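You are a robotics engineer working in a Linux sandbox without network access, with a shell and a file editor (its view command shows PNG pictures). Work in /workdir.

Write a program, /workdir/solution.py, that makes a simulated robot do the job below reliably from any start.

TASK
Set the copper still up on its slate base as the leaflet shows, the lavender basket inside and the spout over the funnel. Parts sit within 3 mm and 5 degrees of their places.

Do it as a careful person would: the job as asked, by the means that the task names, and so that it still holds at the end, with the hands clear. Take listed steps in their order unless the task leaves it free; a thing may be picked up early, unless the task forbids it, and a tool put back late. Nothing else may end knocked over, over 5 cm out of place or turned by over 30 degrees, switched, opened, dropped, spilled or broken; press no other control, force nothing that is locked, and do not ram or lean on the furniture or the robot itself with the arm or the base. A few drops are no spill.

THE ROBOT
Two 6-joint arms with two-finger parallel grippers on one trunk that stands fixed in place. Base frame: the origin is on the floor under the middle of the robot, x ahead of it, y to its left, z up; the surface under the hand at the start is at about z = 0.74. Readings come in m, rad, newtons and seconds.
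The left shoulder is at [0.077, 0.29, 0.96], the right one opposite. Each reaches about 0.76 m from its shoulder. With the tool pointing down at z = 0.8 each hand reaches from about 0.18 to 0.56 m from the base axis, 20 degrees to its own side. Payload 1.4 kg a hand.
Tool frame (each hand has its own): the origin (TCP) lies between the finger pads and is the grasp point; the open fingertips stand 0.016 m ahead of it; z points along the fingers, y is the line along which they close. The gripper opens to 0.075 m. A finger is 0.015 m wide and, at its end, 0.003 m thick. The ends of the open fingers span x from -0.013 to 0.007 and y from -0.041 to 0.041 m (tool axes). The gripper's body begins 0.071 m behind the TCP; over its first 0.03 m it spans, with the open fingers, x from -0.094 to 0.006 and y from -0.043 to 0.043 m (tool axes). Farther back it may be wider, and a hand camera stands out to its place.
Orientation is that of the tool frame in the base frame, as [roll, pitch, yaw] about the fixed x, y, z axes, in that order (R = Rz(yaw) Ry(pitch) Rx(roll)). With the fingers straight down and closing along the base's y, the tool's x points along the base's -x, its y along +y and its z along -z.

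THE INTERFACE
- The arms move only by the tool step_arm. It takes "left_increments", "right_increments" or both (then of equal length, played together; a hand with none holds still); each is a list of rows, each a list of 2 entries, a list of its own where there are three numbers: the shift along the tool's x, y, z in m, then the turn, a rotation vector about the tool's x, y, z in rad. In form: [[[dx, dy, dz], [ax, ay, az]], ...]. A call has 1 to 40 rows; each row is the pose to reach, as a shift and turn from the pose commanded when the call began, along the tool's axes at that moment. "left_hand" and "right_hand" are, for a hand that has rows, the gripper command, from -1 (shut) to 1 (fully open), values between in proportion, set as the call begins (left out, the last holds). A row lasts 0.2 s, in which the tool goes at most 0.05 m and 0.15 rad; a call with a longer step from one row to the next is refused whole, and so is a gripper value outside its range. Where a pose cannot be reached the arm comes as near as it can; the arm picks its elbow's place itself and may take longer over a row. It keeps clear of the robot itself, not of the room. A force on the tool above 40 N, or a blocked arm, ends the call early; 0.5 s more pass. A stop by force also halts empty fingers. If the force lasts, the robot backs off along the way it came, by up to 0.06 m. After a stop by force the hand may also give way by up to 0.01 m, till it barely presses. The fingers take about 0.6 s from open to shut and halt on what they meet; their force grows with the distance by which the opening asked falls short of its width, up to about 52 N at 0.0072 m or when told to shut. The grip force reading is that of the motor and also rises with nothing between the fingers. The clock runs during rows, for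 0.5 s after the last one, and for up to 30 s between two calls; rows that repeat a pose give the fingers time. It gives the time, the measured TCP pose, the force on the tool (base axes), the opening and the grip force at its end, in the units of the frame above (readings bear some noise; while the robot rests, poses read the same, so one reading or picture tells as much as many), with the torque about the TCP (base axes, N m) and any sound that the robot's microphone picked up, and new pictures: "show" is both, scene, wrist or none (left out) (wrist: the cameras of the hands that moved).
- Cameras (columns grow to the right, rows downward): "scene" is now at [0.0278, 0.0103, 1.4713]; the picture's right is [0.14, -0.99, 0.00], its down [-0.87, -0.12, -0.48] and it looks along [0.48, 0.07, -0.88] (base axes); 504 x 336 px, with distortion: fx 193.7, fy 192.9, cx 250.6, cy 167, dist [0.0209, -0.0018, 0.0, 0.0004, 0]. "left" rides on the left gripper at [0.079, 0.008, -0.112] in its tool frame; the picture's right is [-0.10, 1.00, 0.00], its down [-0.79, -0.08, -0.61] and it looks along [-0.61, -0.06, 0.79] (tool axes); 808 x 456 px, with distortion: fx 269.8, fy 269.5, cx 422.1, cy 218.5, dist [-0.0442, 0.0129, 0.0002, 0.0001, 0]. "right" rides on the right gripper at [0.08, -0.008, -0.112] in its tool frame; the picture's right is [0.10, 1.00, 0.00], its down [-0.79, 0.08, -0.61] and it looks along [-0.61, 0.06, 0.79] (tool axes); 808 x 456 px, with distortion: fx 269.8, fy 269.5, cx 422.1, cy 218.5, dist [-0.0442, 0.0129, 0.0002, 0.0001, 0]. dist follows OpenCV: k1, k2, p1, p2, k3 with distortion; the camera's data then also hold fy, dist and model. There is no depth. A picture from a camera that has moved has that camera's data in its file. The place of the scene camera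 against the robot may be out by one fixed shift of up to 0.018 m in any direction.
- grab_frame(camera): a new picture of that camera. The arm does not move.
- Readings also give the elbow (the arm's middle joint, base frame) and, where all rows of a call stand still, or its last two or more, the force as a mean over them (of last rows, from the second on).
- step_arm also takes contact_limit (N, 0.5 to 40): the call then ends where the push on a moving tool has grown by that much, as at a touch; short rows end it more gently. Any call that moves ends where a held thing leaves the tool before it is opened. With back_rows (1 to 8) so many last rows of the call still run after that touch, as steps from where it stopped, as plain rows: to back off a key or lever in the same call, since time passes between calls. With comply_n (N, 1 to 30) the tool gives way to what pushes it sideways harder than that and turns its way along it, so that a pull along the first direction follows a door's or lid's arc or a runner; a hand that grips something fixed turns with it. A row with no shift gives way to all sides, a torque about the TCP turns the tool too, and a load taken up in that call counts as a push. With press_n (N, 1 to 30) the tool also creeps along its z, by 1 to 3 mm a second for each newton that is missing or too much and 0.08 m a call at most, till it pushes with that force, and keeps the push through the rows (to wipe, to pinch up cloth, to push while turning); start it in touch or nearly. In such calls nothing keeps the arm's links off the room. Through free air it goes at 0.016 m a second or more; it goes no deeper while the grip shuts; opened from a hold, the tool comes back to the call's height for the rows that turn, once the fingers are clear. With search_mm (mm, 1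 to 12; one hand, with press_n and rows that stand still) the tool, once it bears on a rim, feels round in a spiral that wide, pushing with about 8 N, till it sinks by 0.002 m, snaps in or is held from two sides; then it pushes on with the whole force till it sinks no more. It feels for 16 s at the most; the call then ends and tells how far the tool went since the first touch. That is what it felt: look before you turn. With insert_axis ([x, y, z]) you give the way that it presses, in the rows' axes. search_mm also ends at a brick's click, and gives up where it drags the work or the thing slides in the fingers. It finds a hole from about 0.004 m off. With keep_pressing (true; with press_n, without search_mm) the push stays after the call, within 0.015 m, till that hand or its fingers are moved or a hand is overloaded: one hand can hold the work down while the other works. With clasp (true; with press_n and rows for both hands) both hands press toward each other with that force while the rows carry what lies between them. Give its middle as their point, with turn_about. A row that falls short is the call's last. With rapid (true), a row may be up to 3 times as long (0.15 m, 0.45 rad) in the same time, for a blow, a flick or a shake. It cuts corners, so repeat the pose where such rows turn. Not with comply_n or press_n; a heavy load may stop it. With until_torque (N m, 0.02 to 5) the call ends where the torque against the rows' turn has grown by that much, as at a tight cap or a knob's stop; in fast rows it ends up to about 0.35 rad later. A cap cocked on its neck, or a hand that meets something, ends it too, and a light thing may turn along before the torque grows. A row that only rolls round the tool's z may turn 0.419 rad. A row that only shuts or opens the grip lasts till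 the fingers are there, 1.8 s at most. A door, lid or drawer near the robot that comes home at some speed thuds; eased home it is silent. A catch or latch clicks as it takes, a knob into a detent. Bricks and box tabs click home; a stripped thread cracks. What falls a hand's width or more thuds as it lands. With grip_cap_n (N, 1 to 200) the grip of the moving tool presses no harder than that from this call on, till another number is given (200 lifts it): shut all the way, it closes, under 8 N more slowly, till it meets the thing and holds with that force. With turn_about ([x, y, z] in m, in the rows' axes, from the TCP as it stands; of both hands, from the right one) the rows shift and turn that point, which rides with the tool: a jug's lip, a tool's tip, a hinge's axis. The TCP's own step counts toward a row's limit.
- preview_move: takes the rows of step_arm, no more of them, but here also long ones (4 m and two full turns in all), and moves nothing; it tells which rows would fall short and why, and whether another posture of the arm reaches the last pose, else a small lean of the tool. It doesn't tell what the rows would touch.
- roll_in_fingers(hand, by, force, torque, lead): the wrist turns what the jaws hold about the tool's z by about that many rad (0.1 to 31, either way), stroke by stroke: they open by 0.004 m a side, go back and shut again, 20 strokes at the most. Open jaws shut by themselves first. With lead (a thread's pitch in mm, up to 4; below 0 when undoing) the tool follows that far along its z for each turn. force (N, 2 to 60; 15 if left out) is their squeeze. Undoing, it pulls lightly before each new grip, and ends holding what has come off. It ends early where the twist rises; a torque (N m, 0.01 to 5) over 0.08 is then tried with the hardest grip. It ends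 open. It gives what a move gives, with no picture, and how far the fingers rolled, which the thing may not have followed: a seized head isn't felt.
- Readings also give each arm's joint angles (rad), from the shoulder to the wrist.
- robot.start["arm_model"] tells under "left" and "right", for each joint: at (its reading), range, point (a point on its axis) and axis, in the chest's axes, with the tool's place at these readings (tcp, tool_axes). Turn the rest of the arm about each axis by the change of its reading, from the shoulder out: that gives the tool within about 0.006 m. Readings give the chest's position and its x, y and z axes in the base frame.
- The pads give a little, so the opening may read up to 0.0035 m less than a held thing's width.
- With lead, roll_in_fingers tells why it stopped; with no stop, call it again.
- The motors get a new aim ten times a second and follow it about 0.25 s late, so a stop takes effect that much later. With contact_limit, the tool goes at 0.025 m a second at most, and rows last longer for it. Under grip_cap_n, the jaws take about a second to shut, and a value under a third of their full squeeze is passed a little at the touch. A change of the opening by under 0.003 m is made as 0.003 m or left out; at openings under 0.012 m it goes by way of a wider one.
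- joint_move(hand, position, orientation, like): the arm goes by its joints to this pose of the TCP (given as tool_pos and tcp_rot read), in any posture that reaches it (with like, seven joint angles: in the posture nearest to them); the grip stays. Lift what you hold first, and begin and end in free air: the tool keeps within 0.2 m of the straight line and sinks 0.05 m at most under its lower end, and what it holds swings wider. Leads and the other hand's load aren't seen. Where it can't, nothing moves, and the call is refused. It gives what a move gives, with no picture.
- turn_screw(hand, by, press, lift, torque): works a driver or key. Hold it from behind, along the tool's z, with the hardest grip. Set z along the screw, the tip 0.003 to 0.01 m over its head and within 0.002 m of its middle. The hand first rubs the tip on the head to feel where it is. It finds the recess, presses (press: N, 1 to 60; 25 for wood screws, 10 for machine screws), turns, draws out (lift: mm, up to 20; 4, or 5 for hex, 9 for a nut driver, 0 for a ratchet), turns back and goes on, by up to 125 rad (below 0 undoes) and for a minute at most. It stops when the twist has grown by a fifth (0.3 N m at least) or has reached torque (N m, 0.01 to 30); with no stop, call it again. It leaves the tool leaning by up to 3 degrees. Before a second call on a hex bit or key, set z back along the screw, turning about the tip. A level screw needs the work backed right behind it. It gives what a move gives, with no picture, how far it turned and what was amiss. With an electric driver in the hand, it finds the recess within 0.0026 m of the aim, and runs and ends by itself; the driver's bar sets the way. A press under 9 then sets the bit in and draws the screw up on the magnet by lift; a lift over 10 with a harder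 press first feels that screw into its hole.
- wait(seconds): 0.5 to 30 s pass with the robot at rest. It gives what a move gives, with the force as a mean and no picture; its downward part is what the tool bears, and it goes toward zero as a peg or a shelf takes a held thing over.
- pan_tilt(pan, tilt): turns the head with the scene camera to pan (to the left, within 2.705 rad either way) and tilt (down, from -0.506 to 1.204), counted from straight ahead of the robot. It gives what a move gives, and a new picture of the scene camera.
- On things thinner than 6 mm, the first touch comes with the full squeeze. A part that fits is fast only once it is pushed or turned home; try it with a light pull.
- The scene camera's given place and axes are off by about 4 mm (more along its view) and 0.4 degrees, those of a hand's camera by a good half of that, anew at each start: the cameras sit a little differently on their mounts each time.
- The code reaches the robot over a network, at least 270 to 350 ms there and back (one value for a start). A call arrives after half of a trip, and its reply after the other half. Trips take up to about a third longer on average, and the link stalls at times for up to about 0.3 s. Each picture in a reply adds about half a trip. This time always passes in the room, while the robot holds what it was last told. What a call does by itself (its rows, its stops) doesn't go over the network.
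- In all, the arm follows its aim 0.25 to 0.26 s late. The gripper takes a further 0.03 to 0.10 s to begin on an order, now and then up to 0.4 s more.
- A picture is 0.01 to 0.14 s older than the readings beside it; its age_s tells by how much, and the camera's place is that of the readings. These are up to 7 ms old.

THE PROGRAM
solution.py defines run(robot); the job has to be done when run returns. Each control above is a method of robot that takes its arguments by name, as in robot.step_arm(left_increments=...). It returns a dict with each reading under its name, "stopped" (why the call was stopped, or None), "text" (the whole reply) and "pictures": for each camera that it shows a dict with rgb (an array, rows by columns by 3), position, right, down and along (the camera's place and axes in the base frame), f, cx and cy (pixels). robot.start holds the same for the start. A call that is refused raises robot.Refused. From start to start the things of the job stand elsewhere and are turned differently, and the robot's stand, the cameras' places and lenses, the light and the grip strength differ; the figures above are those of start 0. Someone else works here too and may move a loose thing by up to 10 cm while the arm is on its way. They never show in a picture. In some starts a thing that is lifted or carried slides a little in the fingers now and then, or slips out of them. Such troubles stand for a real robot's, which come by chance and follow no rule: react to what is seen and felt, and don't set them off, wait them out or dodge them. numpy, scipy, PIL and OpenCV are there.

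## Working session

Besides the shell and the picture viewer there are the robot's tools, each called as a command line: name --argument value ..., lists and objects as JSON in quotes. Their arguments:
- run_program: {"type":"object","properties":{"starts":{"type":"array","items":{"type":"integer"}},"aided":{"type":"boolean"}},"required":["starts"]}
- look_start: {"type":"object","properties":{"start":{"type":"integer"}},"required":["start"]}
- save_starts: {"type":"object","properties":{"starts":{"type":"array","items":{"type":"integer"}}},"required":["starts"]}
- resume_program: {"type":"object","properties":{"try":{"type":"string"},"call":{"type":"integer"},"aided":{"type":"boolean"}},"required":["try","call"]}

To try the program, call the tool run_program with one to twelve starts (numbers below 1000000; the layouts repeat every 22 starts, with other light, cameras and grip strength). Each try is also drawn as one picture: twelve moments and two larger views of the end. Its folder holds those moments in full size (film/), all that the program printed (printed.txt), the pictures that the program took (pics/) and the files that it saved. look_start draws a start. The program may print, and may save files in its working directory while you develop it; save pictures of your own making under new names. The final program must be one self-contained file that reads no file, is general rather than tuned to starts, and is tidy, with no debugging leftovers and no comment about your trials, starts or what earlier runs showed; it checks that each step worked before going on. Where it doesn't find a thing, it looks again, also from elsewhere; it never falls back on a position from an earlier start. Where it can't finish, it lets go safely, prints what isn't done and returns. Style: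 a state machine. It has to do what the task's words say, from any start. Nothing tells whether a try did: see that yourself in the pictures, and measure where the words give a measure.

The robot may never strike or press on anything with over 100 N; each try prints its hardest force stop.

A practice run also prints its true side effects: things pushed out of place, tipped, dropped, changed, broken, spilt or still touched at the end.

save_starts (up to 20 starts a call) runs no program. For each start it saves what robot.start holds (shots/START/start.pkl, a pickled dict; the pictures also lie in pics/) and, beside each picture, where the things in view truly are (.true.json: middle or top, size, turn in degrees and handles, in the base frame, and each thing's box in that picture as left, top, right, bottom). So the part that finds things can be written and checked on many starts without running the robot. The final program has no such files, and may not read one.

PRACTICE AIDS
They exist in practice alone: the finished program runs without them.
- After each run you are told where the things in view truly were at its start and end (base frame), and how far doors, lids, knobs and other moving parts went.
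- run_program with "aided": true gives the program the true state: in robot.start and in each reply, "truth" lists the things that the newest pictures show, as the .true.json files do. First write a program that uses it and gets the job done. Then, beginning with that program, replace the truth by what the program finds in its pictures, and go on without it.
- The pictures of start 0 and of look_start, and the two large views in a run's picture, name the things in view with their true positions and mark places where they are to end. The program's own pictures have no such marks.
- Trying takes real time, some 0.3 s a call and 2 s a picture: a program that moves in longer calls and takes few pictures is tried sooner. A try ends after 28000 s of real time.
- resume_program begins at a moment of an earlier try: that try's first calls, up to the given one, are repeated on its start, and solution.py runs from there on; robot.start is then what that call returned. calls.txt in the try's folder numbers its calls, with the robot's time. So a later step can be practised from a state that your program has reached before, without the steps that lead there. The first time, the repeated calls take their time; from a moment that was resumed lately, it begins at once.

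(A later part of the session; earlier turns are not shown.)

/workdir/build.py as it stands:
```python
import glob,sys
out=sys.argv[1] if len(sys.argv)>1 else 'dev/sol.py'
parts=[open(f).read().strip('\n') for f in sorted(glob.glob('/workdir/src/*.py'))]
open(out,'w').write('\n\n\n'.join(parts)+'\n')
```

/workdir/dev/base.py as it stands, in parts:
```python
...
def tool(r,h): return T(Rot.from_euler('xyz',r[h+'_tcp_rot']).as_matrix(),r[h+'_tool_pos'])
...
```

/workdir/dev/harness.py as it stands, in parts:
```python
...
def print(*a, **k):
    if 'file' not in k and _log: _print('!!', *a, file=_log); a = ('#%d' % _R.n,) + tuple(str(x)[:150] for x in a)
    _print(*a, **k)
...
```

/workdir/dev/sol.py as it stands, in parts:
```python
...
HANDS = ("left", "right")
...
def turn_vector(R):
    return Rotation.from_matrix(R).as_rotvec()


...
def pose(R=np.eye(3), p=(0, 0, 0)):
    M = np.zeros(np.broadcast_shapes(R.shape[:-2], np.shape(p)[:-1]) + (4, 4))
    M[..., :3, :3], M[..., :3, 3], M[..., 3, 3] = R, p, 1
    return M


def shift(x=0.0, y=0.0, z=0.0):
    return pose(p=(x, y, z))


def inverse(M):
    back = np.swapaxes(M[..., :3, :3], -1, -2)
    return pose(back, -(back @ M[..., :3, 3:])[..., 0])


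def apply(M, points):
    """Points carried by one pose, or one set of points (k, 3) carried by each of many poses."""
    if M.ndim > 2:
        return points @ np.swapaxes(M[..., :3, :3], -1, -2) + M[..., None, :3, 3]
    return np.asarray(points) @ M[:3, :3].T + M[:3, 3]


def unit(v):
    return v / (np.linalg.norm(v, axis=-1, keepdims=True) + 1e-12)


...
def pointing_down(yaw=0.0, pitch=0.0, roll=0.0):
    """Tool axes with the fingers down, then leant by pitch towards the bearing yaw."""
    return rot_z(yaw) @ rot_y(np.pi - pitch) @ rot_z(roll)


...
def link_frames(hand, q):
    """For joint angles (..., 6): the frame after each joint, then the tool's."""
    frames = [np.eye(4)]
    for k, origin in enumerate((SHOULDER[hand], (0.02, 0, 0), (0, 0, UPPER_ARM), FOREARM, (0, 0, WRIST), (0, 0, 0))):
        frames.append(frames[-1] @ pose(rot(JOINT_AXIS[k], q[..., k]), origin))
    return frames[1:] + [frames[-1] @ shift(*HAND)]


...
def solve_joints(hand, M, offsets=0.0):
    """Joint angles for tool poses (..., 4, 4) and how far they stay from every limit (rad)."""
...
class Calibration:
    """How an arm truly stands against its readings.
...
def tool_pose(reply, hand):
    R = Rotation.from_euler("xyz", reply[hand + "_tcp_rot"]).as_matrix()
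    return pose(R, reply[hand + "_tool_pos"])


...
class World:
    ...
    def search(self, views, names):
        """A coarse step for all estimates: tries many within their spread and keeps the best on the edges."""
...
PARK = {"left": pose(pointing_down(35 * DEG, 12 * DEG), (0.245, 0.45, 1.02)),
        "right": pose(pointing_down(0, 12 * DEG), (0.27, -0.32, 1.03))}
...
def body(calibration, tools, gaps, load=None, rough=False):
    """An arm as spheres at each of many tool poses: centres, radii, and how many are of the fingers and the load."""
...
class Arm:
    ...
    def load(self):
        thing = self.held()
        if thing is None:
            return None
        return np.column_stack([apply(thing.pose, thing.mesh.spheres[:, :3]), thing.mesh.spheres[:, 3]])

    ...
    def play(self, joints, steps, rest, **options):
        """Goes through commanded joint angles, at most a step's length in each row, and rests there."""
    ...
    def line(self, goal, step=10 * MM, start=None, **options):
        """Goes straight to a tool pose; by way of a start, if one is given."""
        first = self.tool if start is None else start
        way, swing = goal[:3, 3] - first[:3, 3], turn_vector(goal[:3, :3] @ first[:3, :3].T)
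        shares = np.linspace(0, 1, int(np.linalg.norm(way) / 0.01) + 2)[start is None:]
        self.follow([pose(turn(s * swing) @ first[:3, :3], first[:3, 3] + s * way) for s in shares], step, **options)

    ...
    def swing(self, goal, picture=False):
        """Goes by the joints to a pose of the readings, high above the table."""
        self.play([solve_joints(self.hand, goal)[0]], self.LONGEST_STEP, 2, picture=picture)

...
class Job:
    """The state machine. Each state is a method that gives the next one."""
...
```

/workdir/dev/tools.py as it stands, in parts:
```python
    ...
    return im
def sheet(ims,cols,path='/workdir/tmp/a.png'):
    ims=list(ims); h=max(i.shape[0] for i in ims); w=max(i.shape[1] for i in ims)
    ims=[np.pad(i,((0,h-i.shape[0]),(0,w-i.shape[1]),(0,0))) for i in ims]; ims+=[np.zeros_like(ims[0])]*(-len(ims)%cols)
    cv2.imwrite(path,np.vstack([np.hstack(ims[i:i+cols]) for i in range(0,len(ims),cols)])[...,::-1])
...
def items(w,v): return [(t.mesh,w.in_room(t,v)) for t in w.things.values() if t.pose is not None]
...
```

```bash
cd /workdir && cat > dev/probe_tail.py <<'E'


import pickle, time
def run(robot):
    rng = np.random.default_rng(int(abs(robot.start['left_tool_pos'][0]) * 1e4)); out = []
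    job = Job(robot)
    for arm in job.arms.values(): arm.swing(PARK[arm.hand])
    for hand in HANDS:
        start = job.arms[hand].command; n = 0; side = 1 if hand == 'left' else -1
        while n < 700:
            yaw, pitch, roll = rng.uniform((-3.1, 0, -3.1), (3.1, 1.6, 3.1)); pitch *= rng.uniform(0.2, 1)
            p = rng.uniform((0.05, -0.25, 0.745), (0.24, 0.45, 1.05)) * (1, side, 1)
            if rng.random() < .5: p[2] = rng.uniform(.745, .85)
            d = unit(np.array([1, rng.normal(0, .4), abs(rng.normal(0, .5))]))
            Ms = pose(pointing_down(yaw, pitch, roll), p + np.linspace(0.156, 0, 40)[:, None] * d)
            ok = np.cumprod(solve_joints(hand, Ms)[1] > 0.02).sum()
            if ok < 25: continue
            Ms = Ms[:ok]; n += 1
            try: r = robot.preview_move(**{hand + '_increments': [[D[:3, 3].tolist(), turn_vector(D[:3, :3]).tolist()] for D in inverse(start) @ Ms]})
            except robot.Refused as e: print(e); continue
            out.append((hand, Ms, r['text']))
    pickle.dump(out, open('probe.pkl', 'wb'))
E
python build.py; cat dev/sol.py dev/probe_tail.py > solution.py
```

```text
(no output)
```

run_program --starts '[1,6]' --aided true

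```text
start 1: the program ran to its end; ended at 572 s after 1402 calls; force stops 0; side effects: none; picture: runs/017_start1/film.png
truly, at the start (base frame, m): slate still base middle [0.349, -0.001, 0.753], turned 117.0 degrees; spirit burner middle [0.304, 0.238, 0.762], turned -112.0 degrees; wide iron stand middle [0.367, 0.354, 0.77], turned 86.0 degrees; copper boiler middle [0.585, 0.331, 0.778], turned 120.0 degrees; lavender basket middle [0.444, 0.218, 0.769], turned -2.0 degrees; onion dome middle [0.542, 0.178, 0.781], turned -86.0 degrees; small glass flask middle [0.362, -0.314, 0.768], turned 178.0 degrees; enamel funnel middle [0.238, -0.253, 0.757], turned 169.0 degrees; tall iron stand middle [0.266, -0.352, 0.785], turned -89.0 degrees; cooling pot middle [0.486, -0.338, 0.785], turned 3.0 degrees; swan neck pipe middle [0.485, -0.222, 0.786], turned 180.0 degrees; thermometer middle [0.458, -0.261, 0.749], turned 79.0 degrees; drilled oak block middle [0.418, -0.222, 0.762], turned -180.0 degrees
truly, at the end (base frame, m): slate still base middle [0.349, -0.001, 0.753], turned 117.0 degrees; spirit burner middle [0.304, 0.238, 0.762], turned -112.0 degrees; wide iron stand middle [0.367, 0.354, 0.77], turned 86.0 degrees; copper boiler middle [0.585, 0.331, 0.778], turned 120.0 degrees; lavender basket middle [0.444, 0.218, 0.769], turned -2.0 degrees; onion dome middle [0.542, 0.178, 0.781], turned -86.0 degrees; small glass flask middle [0.362, -0.314, 0.768], turned 178.0 degrees; enamel funnel middle [0.238, -0.253, 0.757], turned 169.0 degrees; tall iron stand middle [0.266, -0.352, 0.785], turned -89.0 degrees; cooling pot middle [0.486, -0.338, 0.785], turned 3.0 degrees; swan neck pipe middle [0.485, -0.222, 0.786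], turned 180.0 degrees; thermometer middle [0.458, -0.261, 0.749], turned 79.0 degrees; address label middle [0.31, 0.51, 0.815], turned -90.0 degrees; label feeder middle [0.336, 0.51, 0.777], turned -90.0 degrees; drilled oak block middle [0.418, -0.222, 0.762], turned -180.0 degrees; brown carton right bottom flap middle [0.288, 0.7, 0.744], turned to -0.0 degrees (shut 90.0, open 0.0)
truly, parts that move: brown carton right top flap turns from 90 (shut) to 0 (open) degrees: -0 at the start, -0 to -0 on the way, -0 at the end; brown carton right bottom flap turns from 90 (shut) to 0 (open) degrees: -0 at the start, -0 to -0 on the way, -0 at the end

start 6: the program ran to its end; ended at 426 s after 1402 calls; force stops 0; side effects: none; picture: runs/017_start6/film.png
truly, at the start (base frame, m): slate still base middle [0.455, -0.102, 0.753], turned -90.0 degrees; spirit burner middle [0.336, -0.104, 0.762], turned -117.0 degrees; wide iron stand middle [0.414, 0.238, 0.77], turned -74.0 degrees; copper boiler middle [0.645, 0.233, 0.778], turned -41.0 degrees; lavender basket middle [0.475, 0.121, 0.769], turned 15.0 degrees; onion dome middle [0.596, 0.037, 0.781], turned -84.0 degrees; small glass flask middle [0.458, -0.415, 0.768], turned -118.0 degrees; enamel funnel middle [0.338, -0.205, 0.757], turned 10.0 degrees; tall iron stand middle [0.358, -0.451, 0.785], turned 1.0 degrees; cooling pot middle [0.622, -0.465, 0.785], turned 109.0 degrees; swan neck pipe middle [0.629, -0.181, 0.75], turned 81.0 degrees; thermometer middle [0.564, -0.192, 0.749], turned -5.0 degrees; address label middle [0.36, 0.41, 0.815], turned -90.0 degrees; label feeder middle [0.386, 0.41, 0.777], turned -90.0 degrees; drilled oak block middle [0.468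, -0.322, 0.762], turned -180.0 degrees; brown carton right bottom flap middle [0.338, 0.6, 0.744], turned to -0.0 degrees (shut 90.0, open 0.0)
truly, at the end (base frame, m): slate still base middle [0.455, -0.102, 0.753], turned -90.0 degrees; spirit burner middle [0.336, -0.104, 0.762], turned -117.0 degrees; wide iron stand middle [0.414, 0.238, 0.77], turned -74.0 degrees; copper boiler middle [0.645, 0.233, 0.778], turned -41.0 degrees; lavender basket middle [0.475, 0.121, 0.769], turned 15.0 degrees; onion dome middle [0.596, 0.037, 0.781], turned -84.0 degrees; small glass flask middle [0.458, -0.415, 0.768], turned -118.0 degrees; enamel funnel middle [0.338, -0.205, 0.757], turned 10.0 degrees; tall iron stand middle [0.358, -0.451, 0.785], turned 1.0 degrees; cooling pot middle [0.622, -0.465, 0.785], turned 109.0 degrees; swan neck pipe middle [0.629, -0.181, 0.75], turned 81.0 degrees; thermometer middle [0.564, -0.192, 0.749], turned -5.0 degrees; address label middle [0.36, 0.41, 0.815], turned -90.0 degrees; label feeder middle [0.386, 0.41, 0.777], turned -90.0 degrees; brown carton right bottom flap middle [0.338, 0.6, 0.744], turned to -0.0 degrees (shut 90.0, open 0.0); brown carton back bottom flap middle [0.334, 0.635, 0.751], turned to 0.0 degrees (shut 90.0, open 0.0)
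truly, parts that move: brown carton right bottom flap turns from 90 (shut) to 0 (open) degrees: -0 at the start, -0 to -0 on the way, -0 at the end; brown carton back bottom flap turns from 90 (shut) to 0 (open) degrees: 0 at the start, 0 to 0 on the way, 0 at the end
```

```bash
cd /workdir && cat > dev/bodyfit.py <<'E'
import pickle, re, collections
from sol import *
np.set_printoptions(precision=3, suppress=True, linewidth=200)
def data():
    out=[]
    for r in ('017_start1','017_start6'):
        for h,Ms,t in pickle.load(open(f'runs/{r}/probe.pkl','rb')):
            m=re.search(r'\(row (\d+): ([^;]*);',t)
            out.append((h,Ms,int(m.group(1)) if m else None,m.group(2) if m else None,t))
    return out
if __name__=='__main__':
    D=data()
    print(collections.Counter((d[0],d[3],d[2]==1) for d in D))
    for d in D[:8]: print(d[4][:200])
E
./py dev/bodyfit.py
```

```text
Counter({('right', "the arm would meet the robot's body", False): 952, ('left', "the arm would meet the robot's body", False): 875, ('right', None, False): 285, ('left', None, False): 271, ('left', "the arm would meet the robot's body", True): 145, ('right', "the arm would meet the robot's body", True): 139, ('left', 'joint 6 at its end (1 is at the shoulder)', True): 85, ('left', 'joint 4 at its end (1 is at the shoulder)', True): 17, ('right', 'joint 6 at its end (1 is at the shoulder)', True): 17, ('left', 'joint 4, 6 at its end (1 is at the shoulder)', True): 3, ('right', 'joint 4 at its end (1 is at the shoulder)', True): 3, ('right', 'the arm would meet the other arm', True): 3, ('left', 'the arm would meet the other arm', False): 2, ('left', 'the arm would meet the other arm', True): 2, ('right', 'the arm would meet the other arm', False): 1})
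every row is in reach
left hand would fall short: row 4, 5, 6, 7, 8, 9, 10, 11, 12, 13, 14, 15, 16, 17, 18, 19, 20, 21, 22, 23, 24, 25, 26, 27, 28, 29, 30, 31, 32, 33, 34, 35, 36, 37, 38, 39, 40 (row 4: the arm would meet 
left hand would fall short: row 1, 2, 3, 4, 5, 6, 7, 8, 9, 10, 11, 12, 13, 14, 15, 16, 17, 18, 19, 20, 21, 22, 23, 24, 25, 26, 27, 28, 29, 30, 31, 32, 33, 34, 35, 36, 37, 38, 39, 40 (row 1: the arm wo
left hand would fall short: row 16, 17, 18, 19, 20, 21, 22, 23, 24, 25, 26, 27, 28, 29, 30, 31 (row 16: the arm would meet the robot's body; short by 0.005 m and 0.0 rad; no clear posture reaches the 
left hand would fall short: row 20, 21, 22, 23, 24, 25, 26, 27, 28, 29, 30, 31, 32, 33, 34, 35, 36, 37, 38, 39, 40 (row 20: the arm would meet the robot's body; short by 0.005 m and 0.0 rad; no clear 
every row is in reach
every row is in reach
every row is in reach
```

```bash
cd /workdir && cat > tmp/b1.py <<'E'
from bodyfit import *
import matplotlib; matplotlib.use('Agg'); import matplotlib.pyplot as plt
D=[d for d in data() if d[3]=="the arm would meet the robot's body" and d[2]>1]
fig,ax=plt.subplots(2,4,figsize=(20,10))
P={}
for h in HANDS:
    M=np.array([d[1][d[2]-2] for d in D if d[0]==h]); F=link_frames(h,solve_joints(h,M)[0]); s=1 if h=='left' else -1
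    for k,p in dict(tcp=M[:,:3,3],cam=apply(M,np.array([[.083,0,-.12]]))[:,0],wrist=F[5][:,:3,3],rear=apply(M,np.array([[-.08,0,-.085]]))[:,0]).items(): P.setdefault(k,[]).append(p*(1,s,1))
for i,(k,p) in enumerate(P.items()):
    p=np.vstack(p); ax[0,i].scatter(p[:,0],p[:,1],c=p[:,2],s=5); ax[1,i].scatter(p[:,0],p[:,2],c=p[:,1],s=5); ax[0,i].set_title(k); ax[0,i].grid(); ax[1,i].grid()
plt.tight_layout(); plt.savefig('tmp/a.png',dpi=70)
E
./py tmp/b1.py
```

```text
Traceback (most recent call last):
  File "/workdir/tmp/b1.py", line 2, in <module>
    import matplotlib; matplotlib.use('Agg'); import matplotlib.pyplot as plt
    ^^^^^^^^^^^^^^^^^
ModuleNotFoundError: No module named 'matplotlib'
```

View /workdir/tmp/a.png

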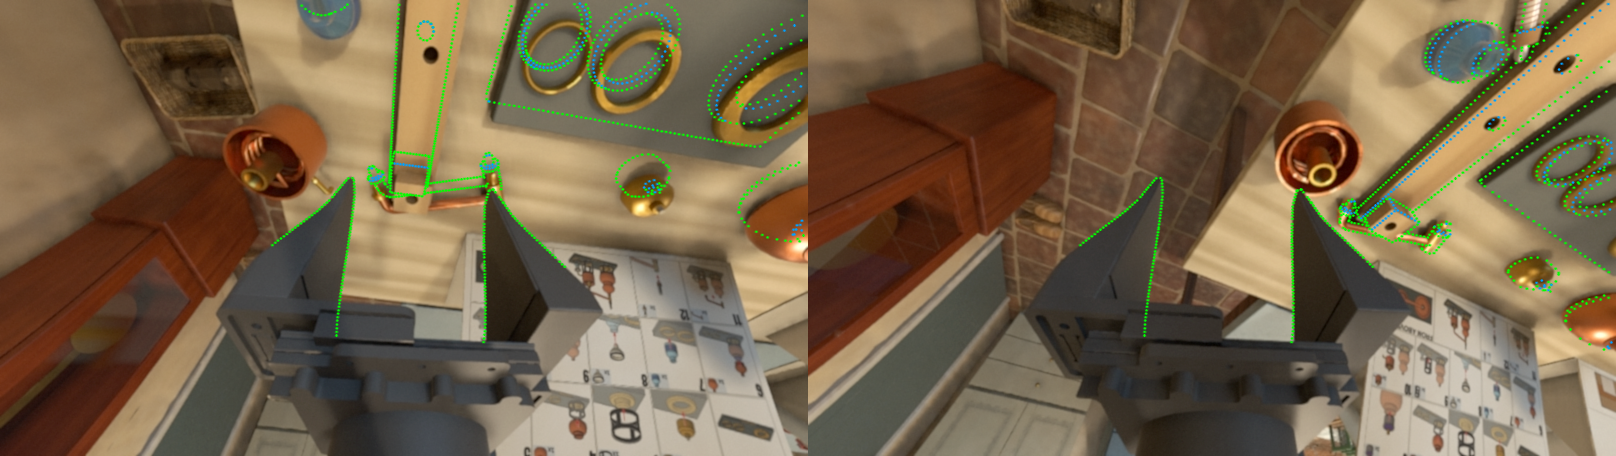

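```bash
cd /workdir && cat >> dev/tools.py <<'E'

def scatter(x,y,c=None,title='',size=(400,400),lim=None):
    import cv2, numpy as np
    im=np.full((size[1],size[0],3),255,np.uint8); x,y=np.asarray(x,float),np.asarray(y,float)
    (x0,x1),(y0,y1)=lim or ((x.min(),x.max()),(y.min(),y.max()))
    U=lambda a:(35+(a-x0)/(x1-x0+1e-12)*(size[0]-45)); V=lambda a:(size[1]-20-(a-y0)/(y1-y0+1e-12)*(size[1]-35))
    for lo,hi,k in ((x0,x1,0),(y0,y1,1)):
        st=10**np.floor(np.log10((hi-lo)/3)); st*=[1,2,5,10][np.searchsorted([8,16,40],(hi-lo)/st)]
        for t in np.arange(np.ceil(lo/st),hi/st+1e-9)*st:
            if k==0: cv2.line(im,(int(U(t)),0),(int(U(t)),size[1]-20),(225,)*3); cv2.putText(im,'%g'%round(t,6),(int(U(t))-12,size[1]-6),0,.35,(0,0,0))
            else: cv2.line(im,(35,int(V(t))),(size[0],int(V(t))),(225,)*3); cv2.putText(im,'%g'%round(t,6),(0,int(V(t))+3),0,.35,(0,0,0))
    c=np.zeros(len(x)) if c is None else np.asarray(c,float)
    col=cv2.applyColorMap(((c-c.min())/(np.ptp(c)+1e-12)*255).astype(np.uint8)[:,None],cv2.COLORMAP_JET)[:,0]
    for a,b,k in zip(U(x),V(y),col): cv2.circle(im,(int(a),int(b)),2,k.tolist(),-1)
    cv2.putText(im,title,(40,12),0,.45,(0,0,0)); return im
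E
cat > tmp/b1.py <<'E'
from bodyfit import *
from tools import scatter
D=[d for d in data() if d[3]=="the arm would meet the robot's body" and d[2]>1]
P={}
for h in HANDS:
    M=np.array([d[1][d[2]-2] for d in D if d[0]==h]); F=link_frames(h,solve_joints(h,M)[0]); s=1 if h=='left' else -1
    for k,p in dict(tcp=M[:,:3,3],cam=apply(M,np.array([[.083,0,-.12]]))[:,0],wrist=F[5][:,:3,3],rear=apply(M,np.array([[-.08,0,-.085]]))[:,0]).items(): P.setdefault(k,[]).append(p*(1,s,1))
cols=[]
for i,(k,p) in enumerate(P.items()):
    p=np.vstack(p); cols.append(np.vstack([scatter(p[:,0],p[:,1],p[:,2],k+' xy'),scatter(p[:,0],p[:,2],p[:,1],k+' xz')]))
cv2.imwrite('tmp/a.png',np.hstack(cols))
E
./py tmp/b1.py
```

```text
(no output)
```

View /workdir/tmp/a.png

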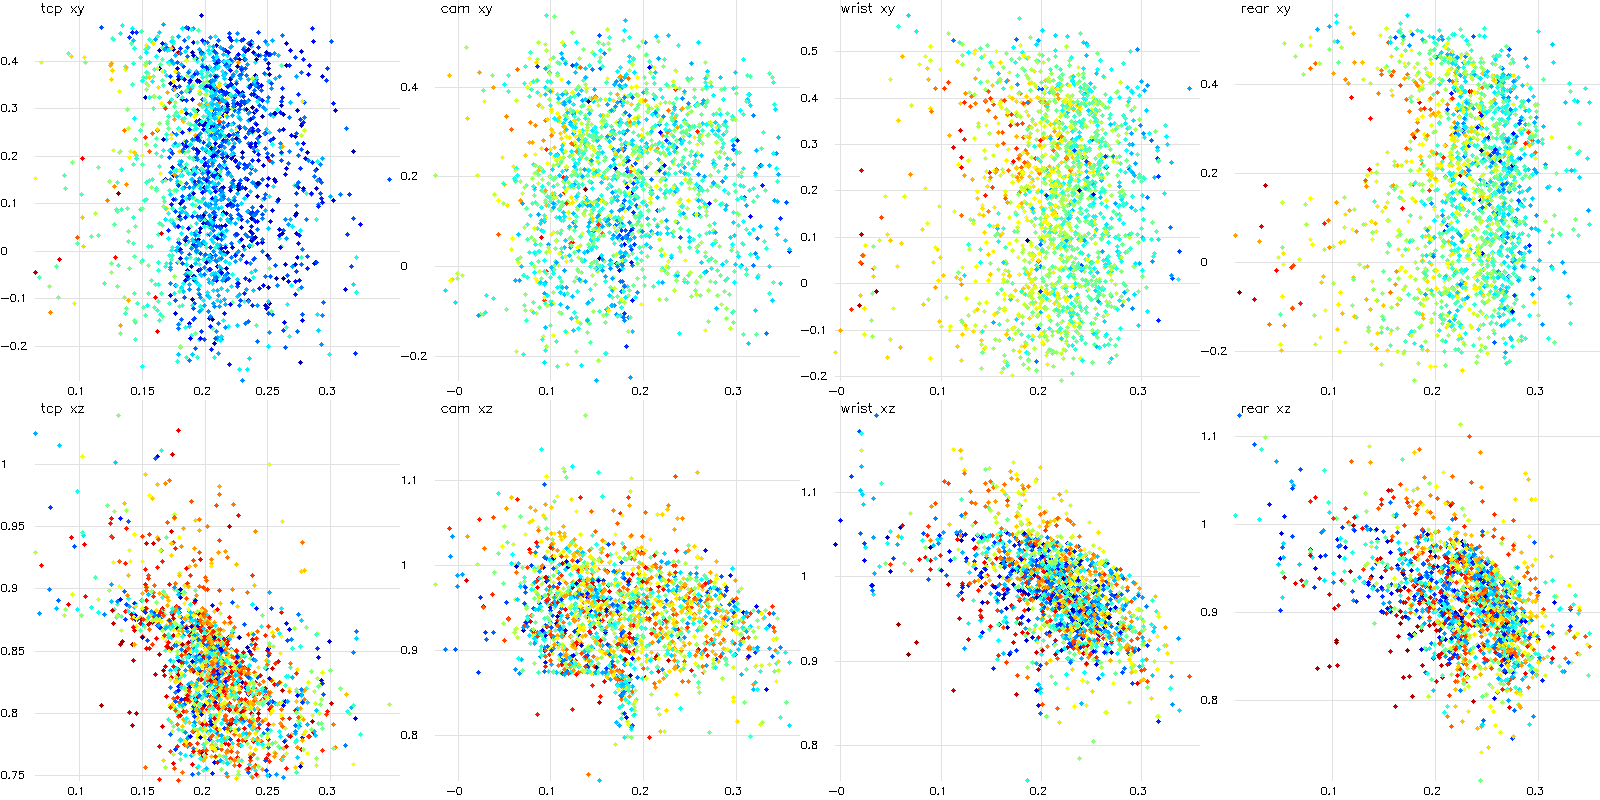

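```bash
cd /workdir && cat > tmp/b2.py <<'E'
from bodyfit import *
from tools import scatter
from scipy.optimize import least_squares
D=[d for d in data() if d[3]=="the arm would meet the robot's body" and d[2]>1]
C=[];Ms=[]
for h in HANDS:
    cal=Calibration(h); cal.values[:]=0
    M=np.array([d[1][d[2]-2] for d in D if d[0]==h]); M[:,:3,3]=[(d[1][d[2]-2][:3,3]+d[1][d[2]-1][:3,3])/2 for d in D if d[0]==h]
    c,r,n=body(cal,M,np.full(len(M),.075),rough=True); C.append(c*(1,1 if h=='left' else -1,1)); Ms.append(M)
C=np.vstack(C); Ms=np.vstack(Ms); print(C.shape,n)
def sd(p,C):
    a,b,c,zt,rs,rm=p[:6]
    o=np.stack([C[...,0]-a,C[...,2]-b,np.abs(C[...,1])-c],-1)
    box=np.linalg.norm(np.maximum(o,0),axis=-1)+np.minimum(o.max(-1),0)
    sh=np.hypot(np.hypot(C[...,0]-.06,np.abs(C[...,1])-.3),np.maximum(C[...,2]-zt,0))-rs
    sh[:,-13:]=1
    mast=np.hypot(C[...,0],C[...,1])-rm
    return np.stack([box,sh,mast],-1)-r[:,None]-p[6]
f=lambda p: sd(p,C).min((1,2))
s=least_squares(f,[.157,.8,.4,.95,.05,.05,.02],loss='soft_l1',f_scale=.005); print(s.x,np.percentile(s.fun*1e3,[0,1,5,25,50,75,95,99,100]))
d=sd(s.x,C); k,o=np.unravel_index(d.reshape(len(d),-1).argmin(1),d.shape[1:])
for oo in range(3):
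  for kk in np.unique(k[o==oo]):
    m=(k==kk)&(o==oo)
    if m.sum()>12: print(oo,kk,(apply(inverse(Ms[0]),C[0,kk])*1e3).round(),round(r[kk]*1e3),m.sum(),np.percentile(s.fun[m]*1e3,[0,10,50,90,100]).round())
p=C[np.arange(len(C)),k]
cv2.imwrite('tmp/a.png',np.hstack([scatter(p[:,0],p[:,1],s.fun,'xy',(500,500)),scatter(p[:,0],p[:,2],s.fun,'xz',(500,500)),scatter(p[:,1],s.fun,p[:,2],'res y',(500,500))]))
E
./py tmp/b2.py
```

```text
(1827, 78, 3) 28
[ 0.22  0.92  0.49  0.97  0.11  0.04 -0.06] [-54.46 -22.63 -15.86  -3.53  -0.13   4.15  12.85  19.44  65.37]
0 0 [-4. 39. 13.] 3 89 [-9. -2.  1.  3. 27.]
0 2 [ 6. 39.  9.] 3 146 [-46.  -5.  -2.   4.  11.]
0 5 [ 5. 40.  1.] 4 29 [-26.  -4.  -3.  -0.   4.]
0 7 [-14.  41.  -7.] 5 17 [-1. -1.  0.  5.  6.]
0 8 [ 5. 41. -7.] 5 93 [-5. -4. -0.  6.  8.]
0 11 [-17.  44. -24.] 8 17 [-2. -1.  1.  6.  7.]
0 12 [-21.  46. -33.] 10 21 [-2. -1.  3.  5.  7.]
0 13 [-29.  48. -46.] 12 100 [-6. -1.  4. 10. 21.]
0 14 [ -4. -39.  13.] 3 100 [-12.  -2.   1.   4.  24.]
0 15 [ -8. -39.   9.] 3 19 [-4. -2. -0.  5. 17.]
0 16 [  6. -39.   9.] 3 159 [-23.  -6.  -2.   2.  16.]
0 19 [  5. -40.   1.] 4 22 [-4. -4. -2. -1.  3.]
0 22 [  5. -41.  -7.] 5 75 [-5. -4.  0.  7. 12.]
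0 24 [-10. -42. -17.] 6 20 [-4. -3. -0.  4.  5.]
0 25 [-17. -44. -24.] 8 20 [-3. -2.  1.  5.  6.]
0 26 [-21. -46. -33.] 10 16 [-4. -3.  2.  6.  8.]
0 27 [-29. -48. -46.] 12 77 [-4. -2.  4. 10. 18.]
0 28 [-82. -32. -75.] 18 43 [ 1.  4.  8. 14. 18.]
0 29 [-82. -32. -92.] 18 23 [-16. -11.   5.  10.  12.]
0 34 [-82.  32. -75.] 18 51 [-8.  0. 10. 14. 16.]
0 35 [-82.  32. -92.] 18 31 [-21. -13.   2.   9.  13.]
0 52 [ -2. -32. -75.] 18 38 [-7. -5.  7. 13. 19.]
0 53 [ -2. -32. -92.] 18 19 [-15.  -8.   2.   7.  10.]
0 58 [ -2.  32. -75.] 18 43 [-8. -5.  5. 10. 15.]
0 59 [ -2.  32. -92.] 18 26 [-8. -5.  2.  9. 11.]
0 64 [  83.    0. -120.] 30 196 [-54. -20. -13.  -2.   9.]
0 69 [ -44.    0. -166.] 50 13 [-25. -20. -14.  -1.   1.]
1 64 [  83.    0. -120.] 30 147 [-31. -18.  -4.   7.  29.]
```

View /workdir/tmp/a.png

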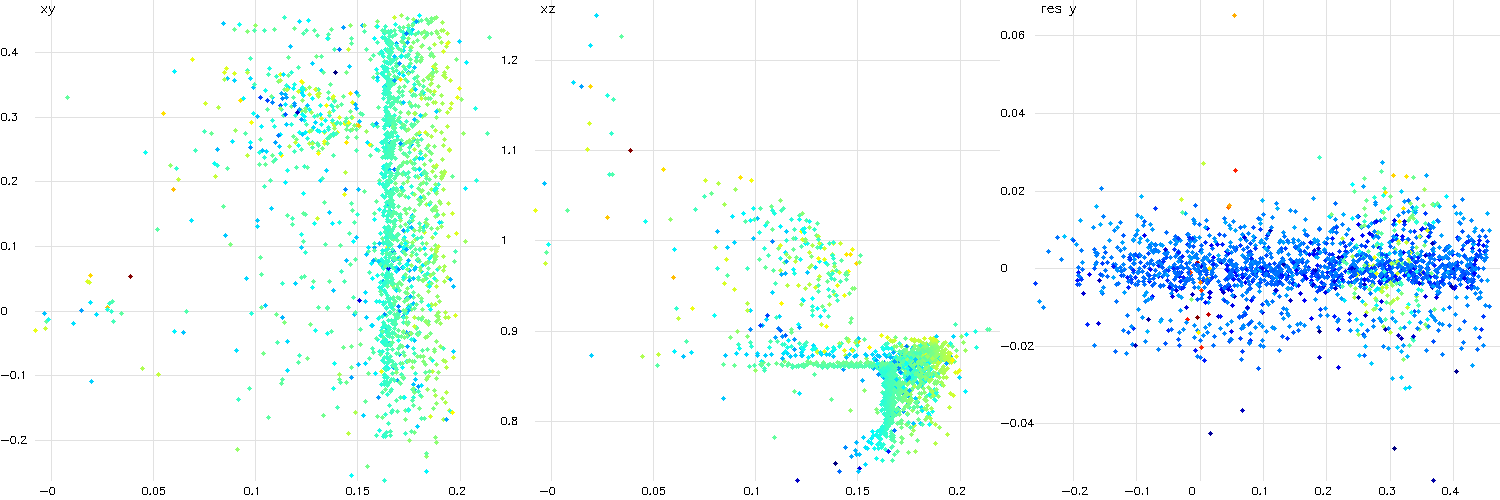

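```bash
cd /workdir && cat > dev/probe_tail.py <<'E'


import pickle, time
np.set_printoptions(precision=3, suppress=True, linewidth=200)
def run(robot):
    job = Job(robot); log = open('log.txt', 'w')
    last = {}
    step = robot.step_arm
    class R:
        Refused = robot.Refused
        def step_arm(s, **k):
            last['r'] = step(**k); return last['r']
    for arm in job.arms.values(): arm.robot = R(); arm.swing(PARK[arm.hand])
    for hand in HANDS:
        arm = job.arms[hand]; side = 1 if hand == 'left' else -1
        # joint_move as a resync
        A = PARK[hand] @ shift(-0.1, 0.02, 0.02); B = A @ shift(-0.1, -0.05, 0)
        for k in range(2):
            arm.swing(B); arm.swing(A); print('plain', (solve_joints(hand, A)[0] - arm.q) * 1e3, file=log)
        for k in range(2):
            arm.swing(B); r = last['r']
            P = tool_pose(r, hand) @ shift(0, 0, -0.004 * k)
            r2 = robot.joint_move(hand=hand, position=P[:3, 3].tolist(), orientation=Rotation.from_matrix(P[:3, :3]).as_euler('xyz').tolist(), like=r[hand + '_joint angles'])
            print('jm', r2['time_s'] - r['time_s'], (solve_joints(hand, P)[0] - solve_joints(hand, tool_pose(r2, hand))[0]) * 1e3, [l for l in r2['text'].split('\n') if l.split(':')[0] not in robot.start], file=log)
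            arm.command = P; arm.swing(A); print('after', (solve_joints(hand, A)[0] - arm.q) * 1e3, file=log)
        for q2 in (0.6, 1.0, 1.5, 1.9):
            q1 = {0.6: .55, 1.0: .35, 1.5: .05, 1.9: -.1}[q2]
            for q5 in (-1.3, -0.6, -0.3, 0, 0.3, 0.6, 1.3):
                q = np.array([-.25 * side, q1, q2, 1.15, 0, q5])
                try:
                    arm.play([q], 0.04, 1); q[3] = 1.52; arm.play([q], 0.012, 2)
                except Trouble as t: print('T', t, file=log)
                r = last['r']
                print(hand, q2, q5, 'z %.2f' % arm.tool[2, 3], 'q', arm.q, 'F', np.round(r[hand + '_force']), [l for l in r['text'].split('\n') if l.split(':')[0] not in robot.start], file=log); log.flush()
        arm.swing(PARK[hand])
E
python build.py; cat dev/sol.py dev/probe_tail.py > solution.py
```

```text
(no output)
```

run_program --starts '[11]' --aided true

```text
start 11: the program ran to its end; ended at 354 s after 136 calls; force stops 0; side effects: none; picture: runs/018_start11/film.png
truly, at the start (base frame, m): slate still base middle [0.405, 0.148, 0.753], turned -90.0 degrees; spirit burner middle [0.528, 0.208, 0.762], turned 1.0 degrees; wide iron stand middle [0.341, 0.423, 0.77], turned -118.0 degrees; copper boiler middle [0.522, 0.417, 0.778], turned 135.0 degrees; lavender basket middle [0.455, 0.548, 0.769], turned 178.0 degrees; onion dome middle [0.279, 0.235, 0.781], turned 3.0 degrees; small glass flask middle [0.396, -0.166, 0.768], turned 88.0 degrees; enamel funnel middle [0.294, 0.096, 0.757], turned 148.0 degrees; tall iron stand middle [0.28, -0.179, 0.785], turned -71.0 degrees; cooling pot middle [0.541, -0.214, 0.785], turned 36.0 degrees; swan neck pipe middle [0.574, -0.047, 0.75], turned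 -64.0 degrees; thermometer middle [0.353, -0.133, 0.749], turned -49.0 degrees; drilled oak block middle [0.422, -0.08, 0.762], turned -179.0 degrees
truly, at the end (base frame, m): slate still base middle [0.405, 0.148, 0.753], turned -90.0 degrees; spirit burner middle [0.528, 0.208, 0.762], turned 1.0 degrees; wide iron stand middle [0.341, 0.423, 0.77], turned -118.0 degrees; copper boiler middle [0.522, 0.417, 0.778], turned 135.0 degrees; lavender basket middle [0.455, 0.548, 0.769], turned 178.0 degrees; onion dome middle [0.279, 0.235, 0.781], turned 3.0 degrees; small glass flask middle [0.396, -0.166, 0.768], turned 88.0 degrees; enamel funnel middle [0.294, 0.096, 0.757], turned 148.0 degrees; tall iron stand middle [0.28, -0.179, 0.785], turned -71.0 degrees; cooling pot middle [0.541, -0.214, 0.785], turned 36.0 degrees; swan neck pipe middle [0.574, -0.047, 0.75], turned -64.0 degrees; thermometer middle [0.353, -0.133, 0.749], turned -49.0 degrees; address label middle [0.31, 0.66, 0.815], turned -90.0 degrees; label feeder middle [0.336, 0.66, 0.777], turned -90.0 degrees; drilled oak block middle [0.422, -0.08, 0.762], turned -179.0 degrees
truly, parts that move: brown carton right top flap turns from 90 (shut) to 0 (open) degrees: -0 at the start, -0 to -0 on the way, -0 at the end
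```

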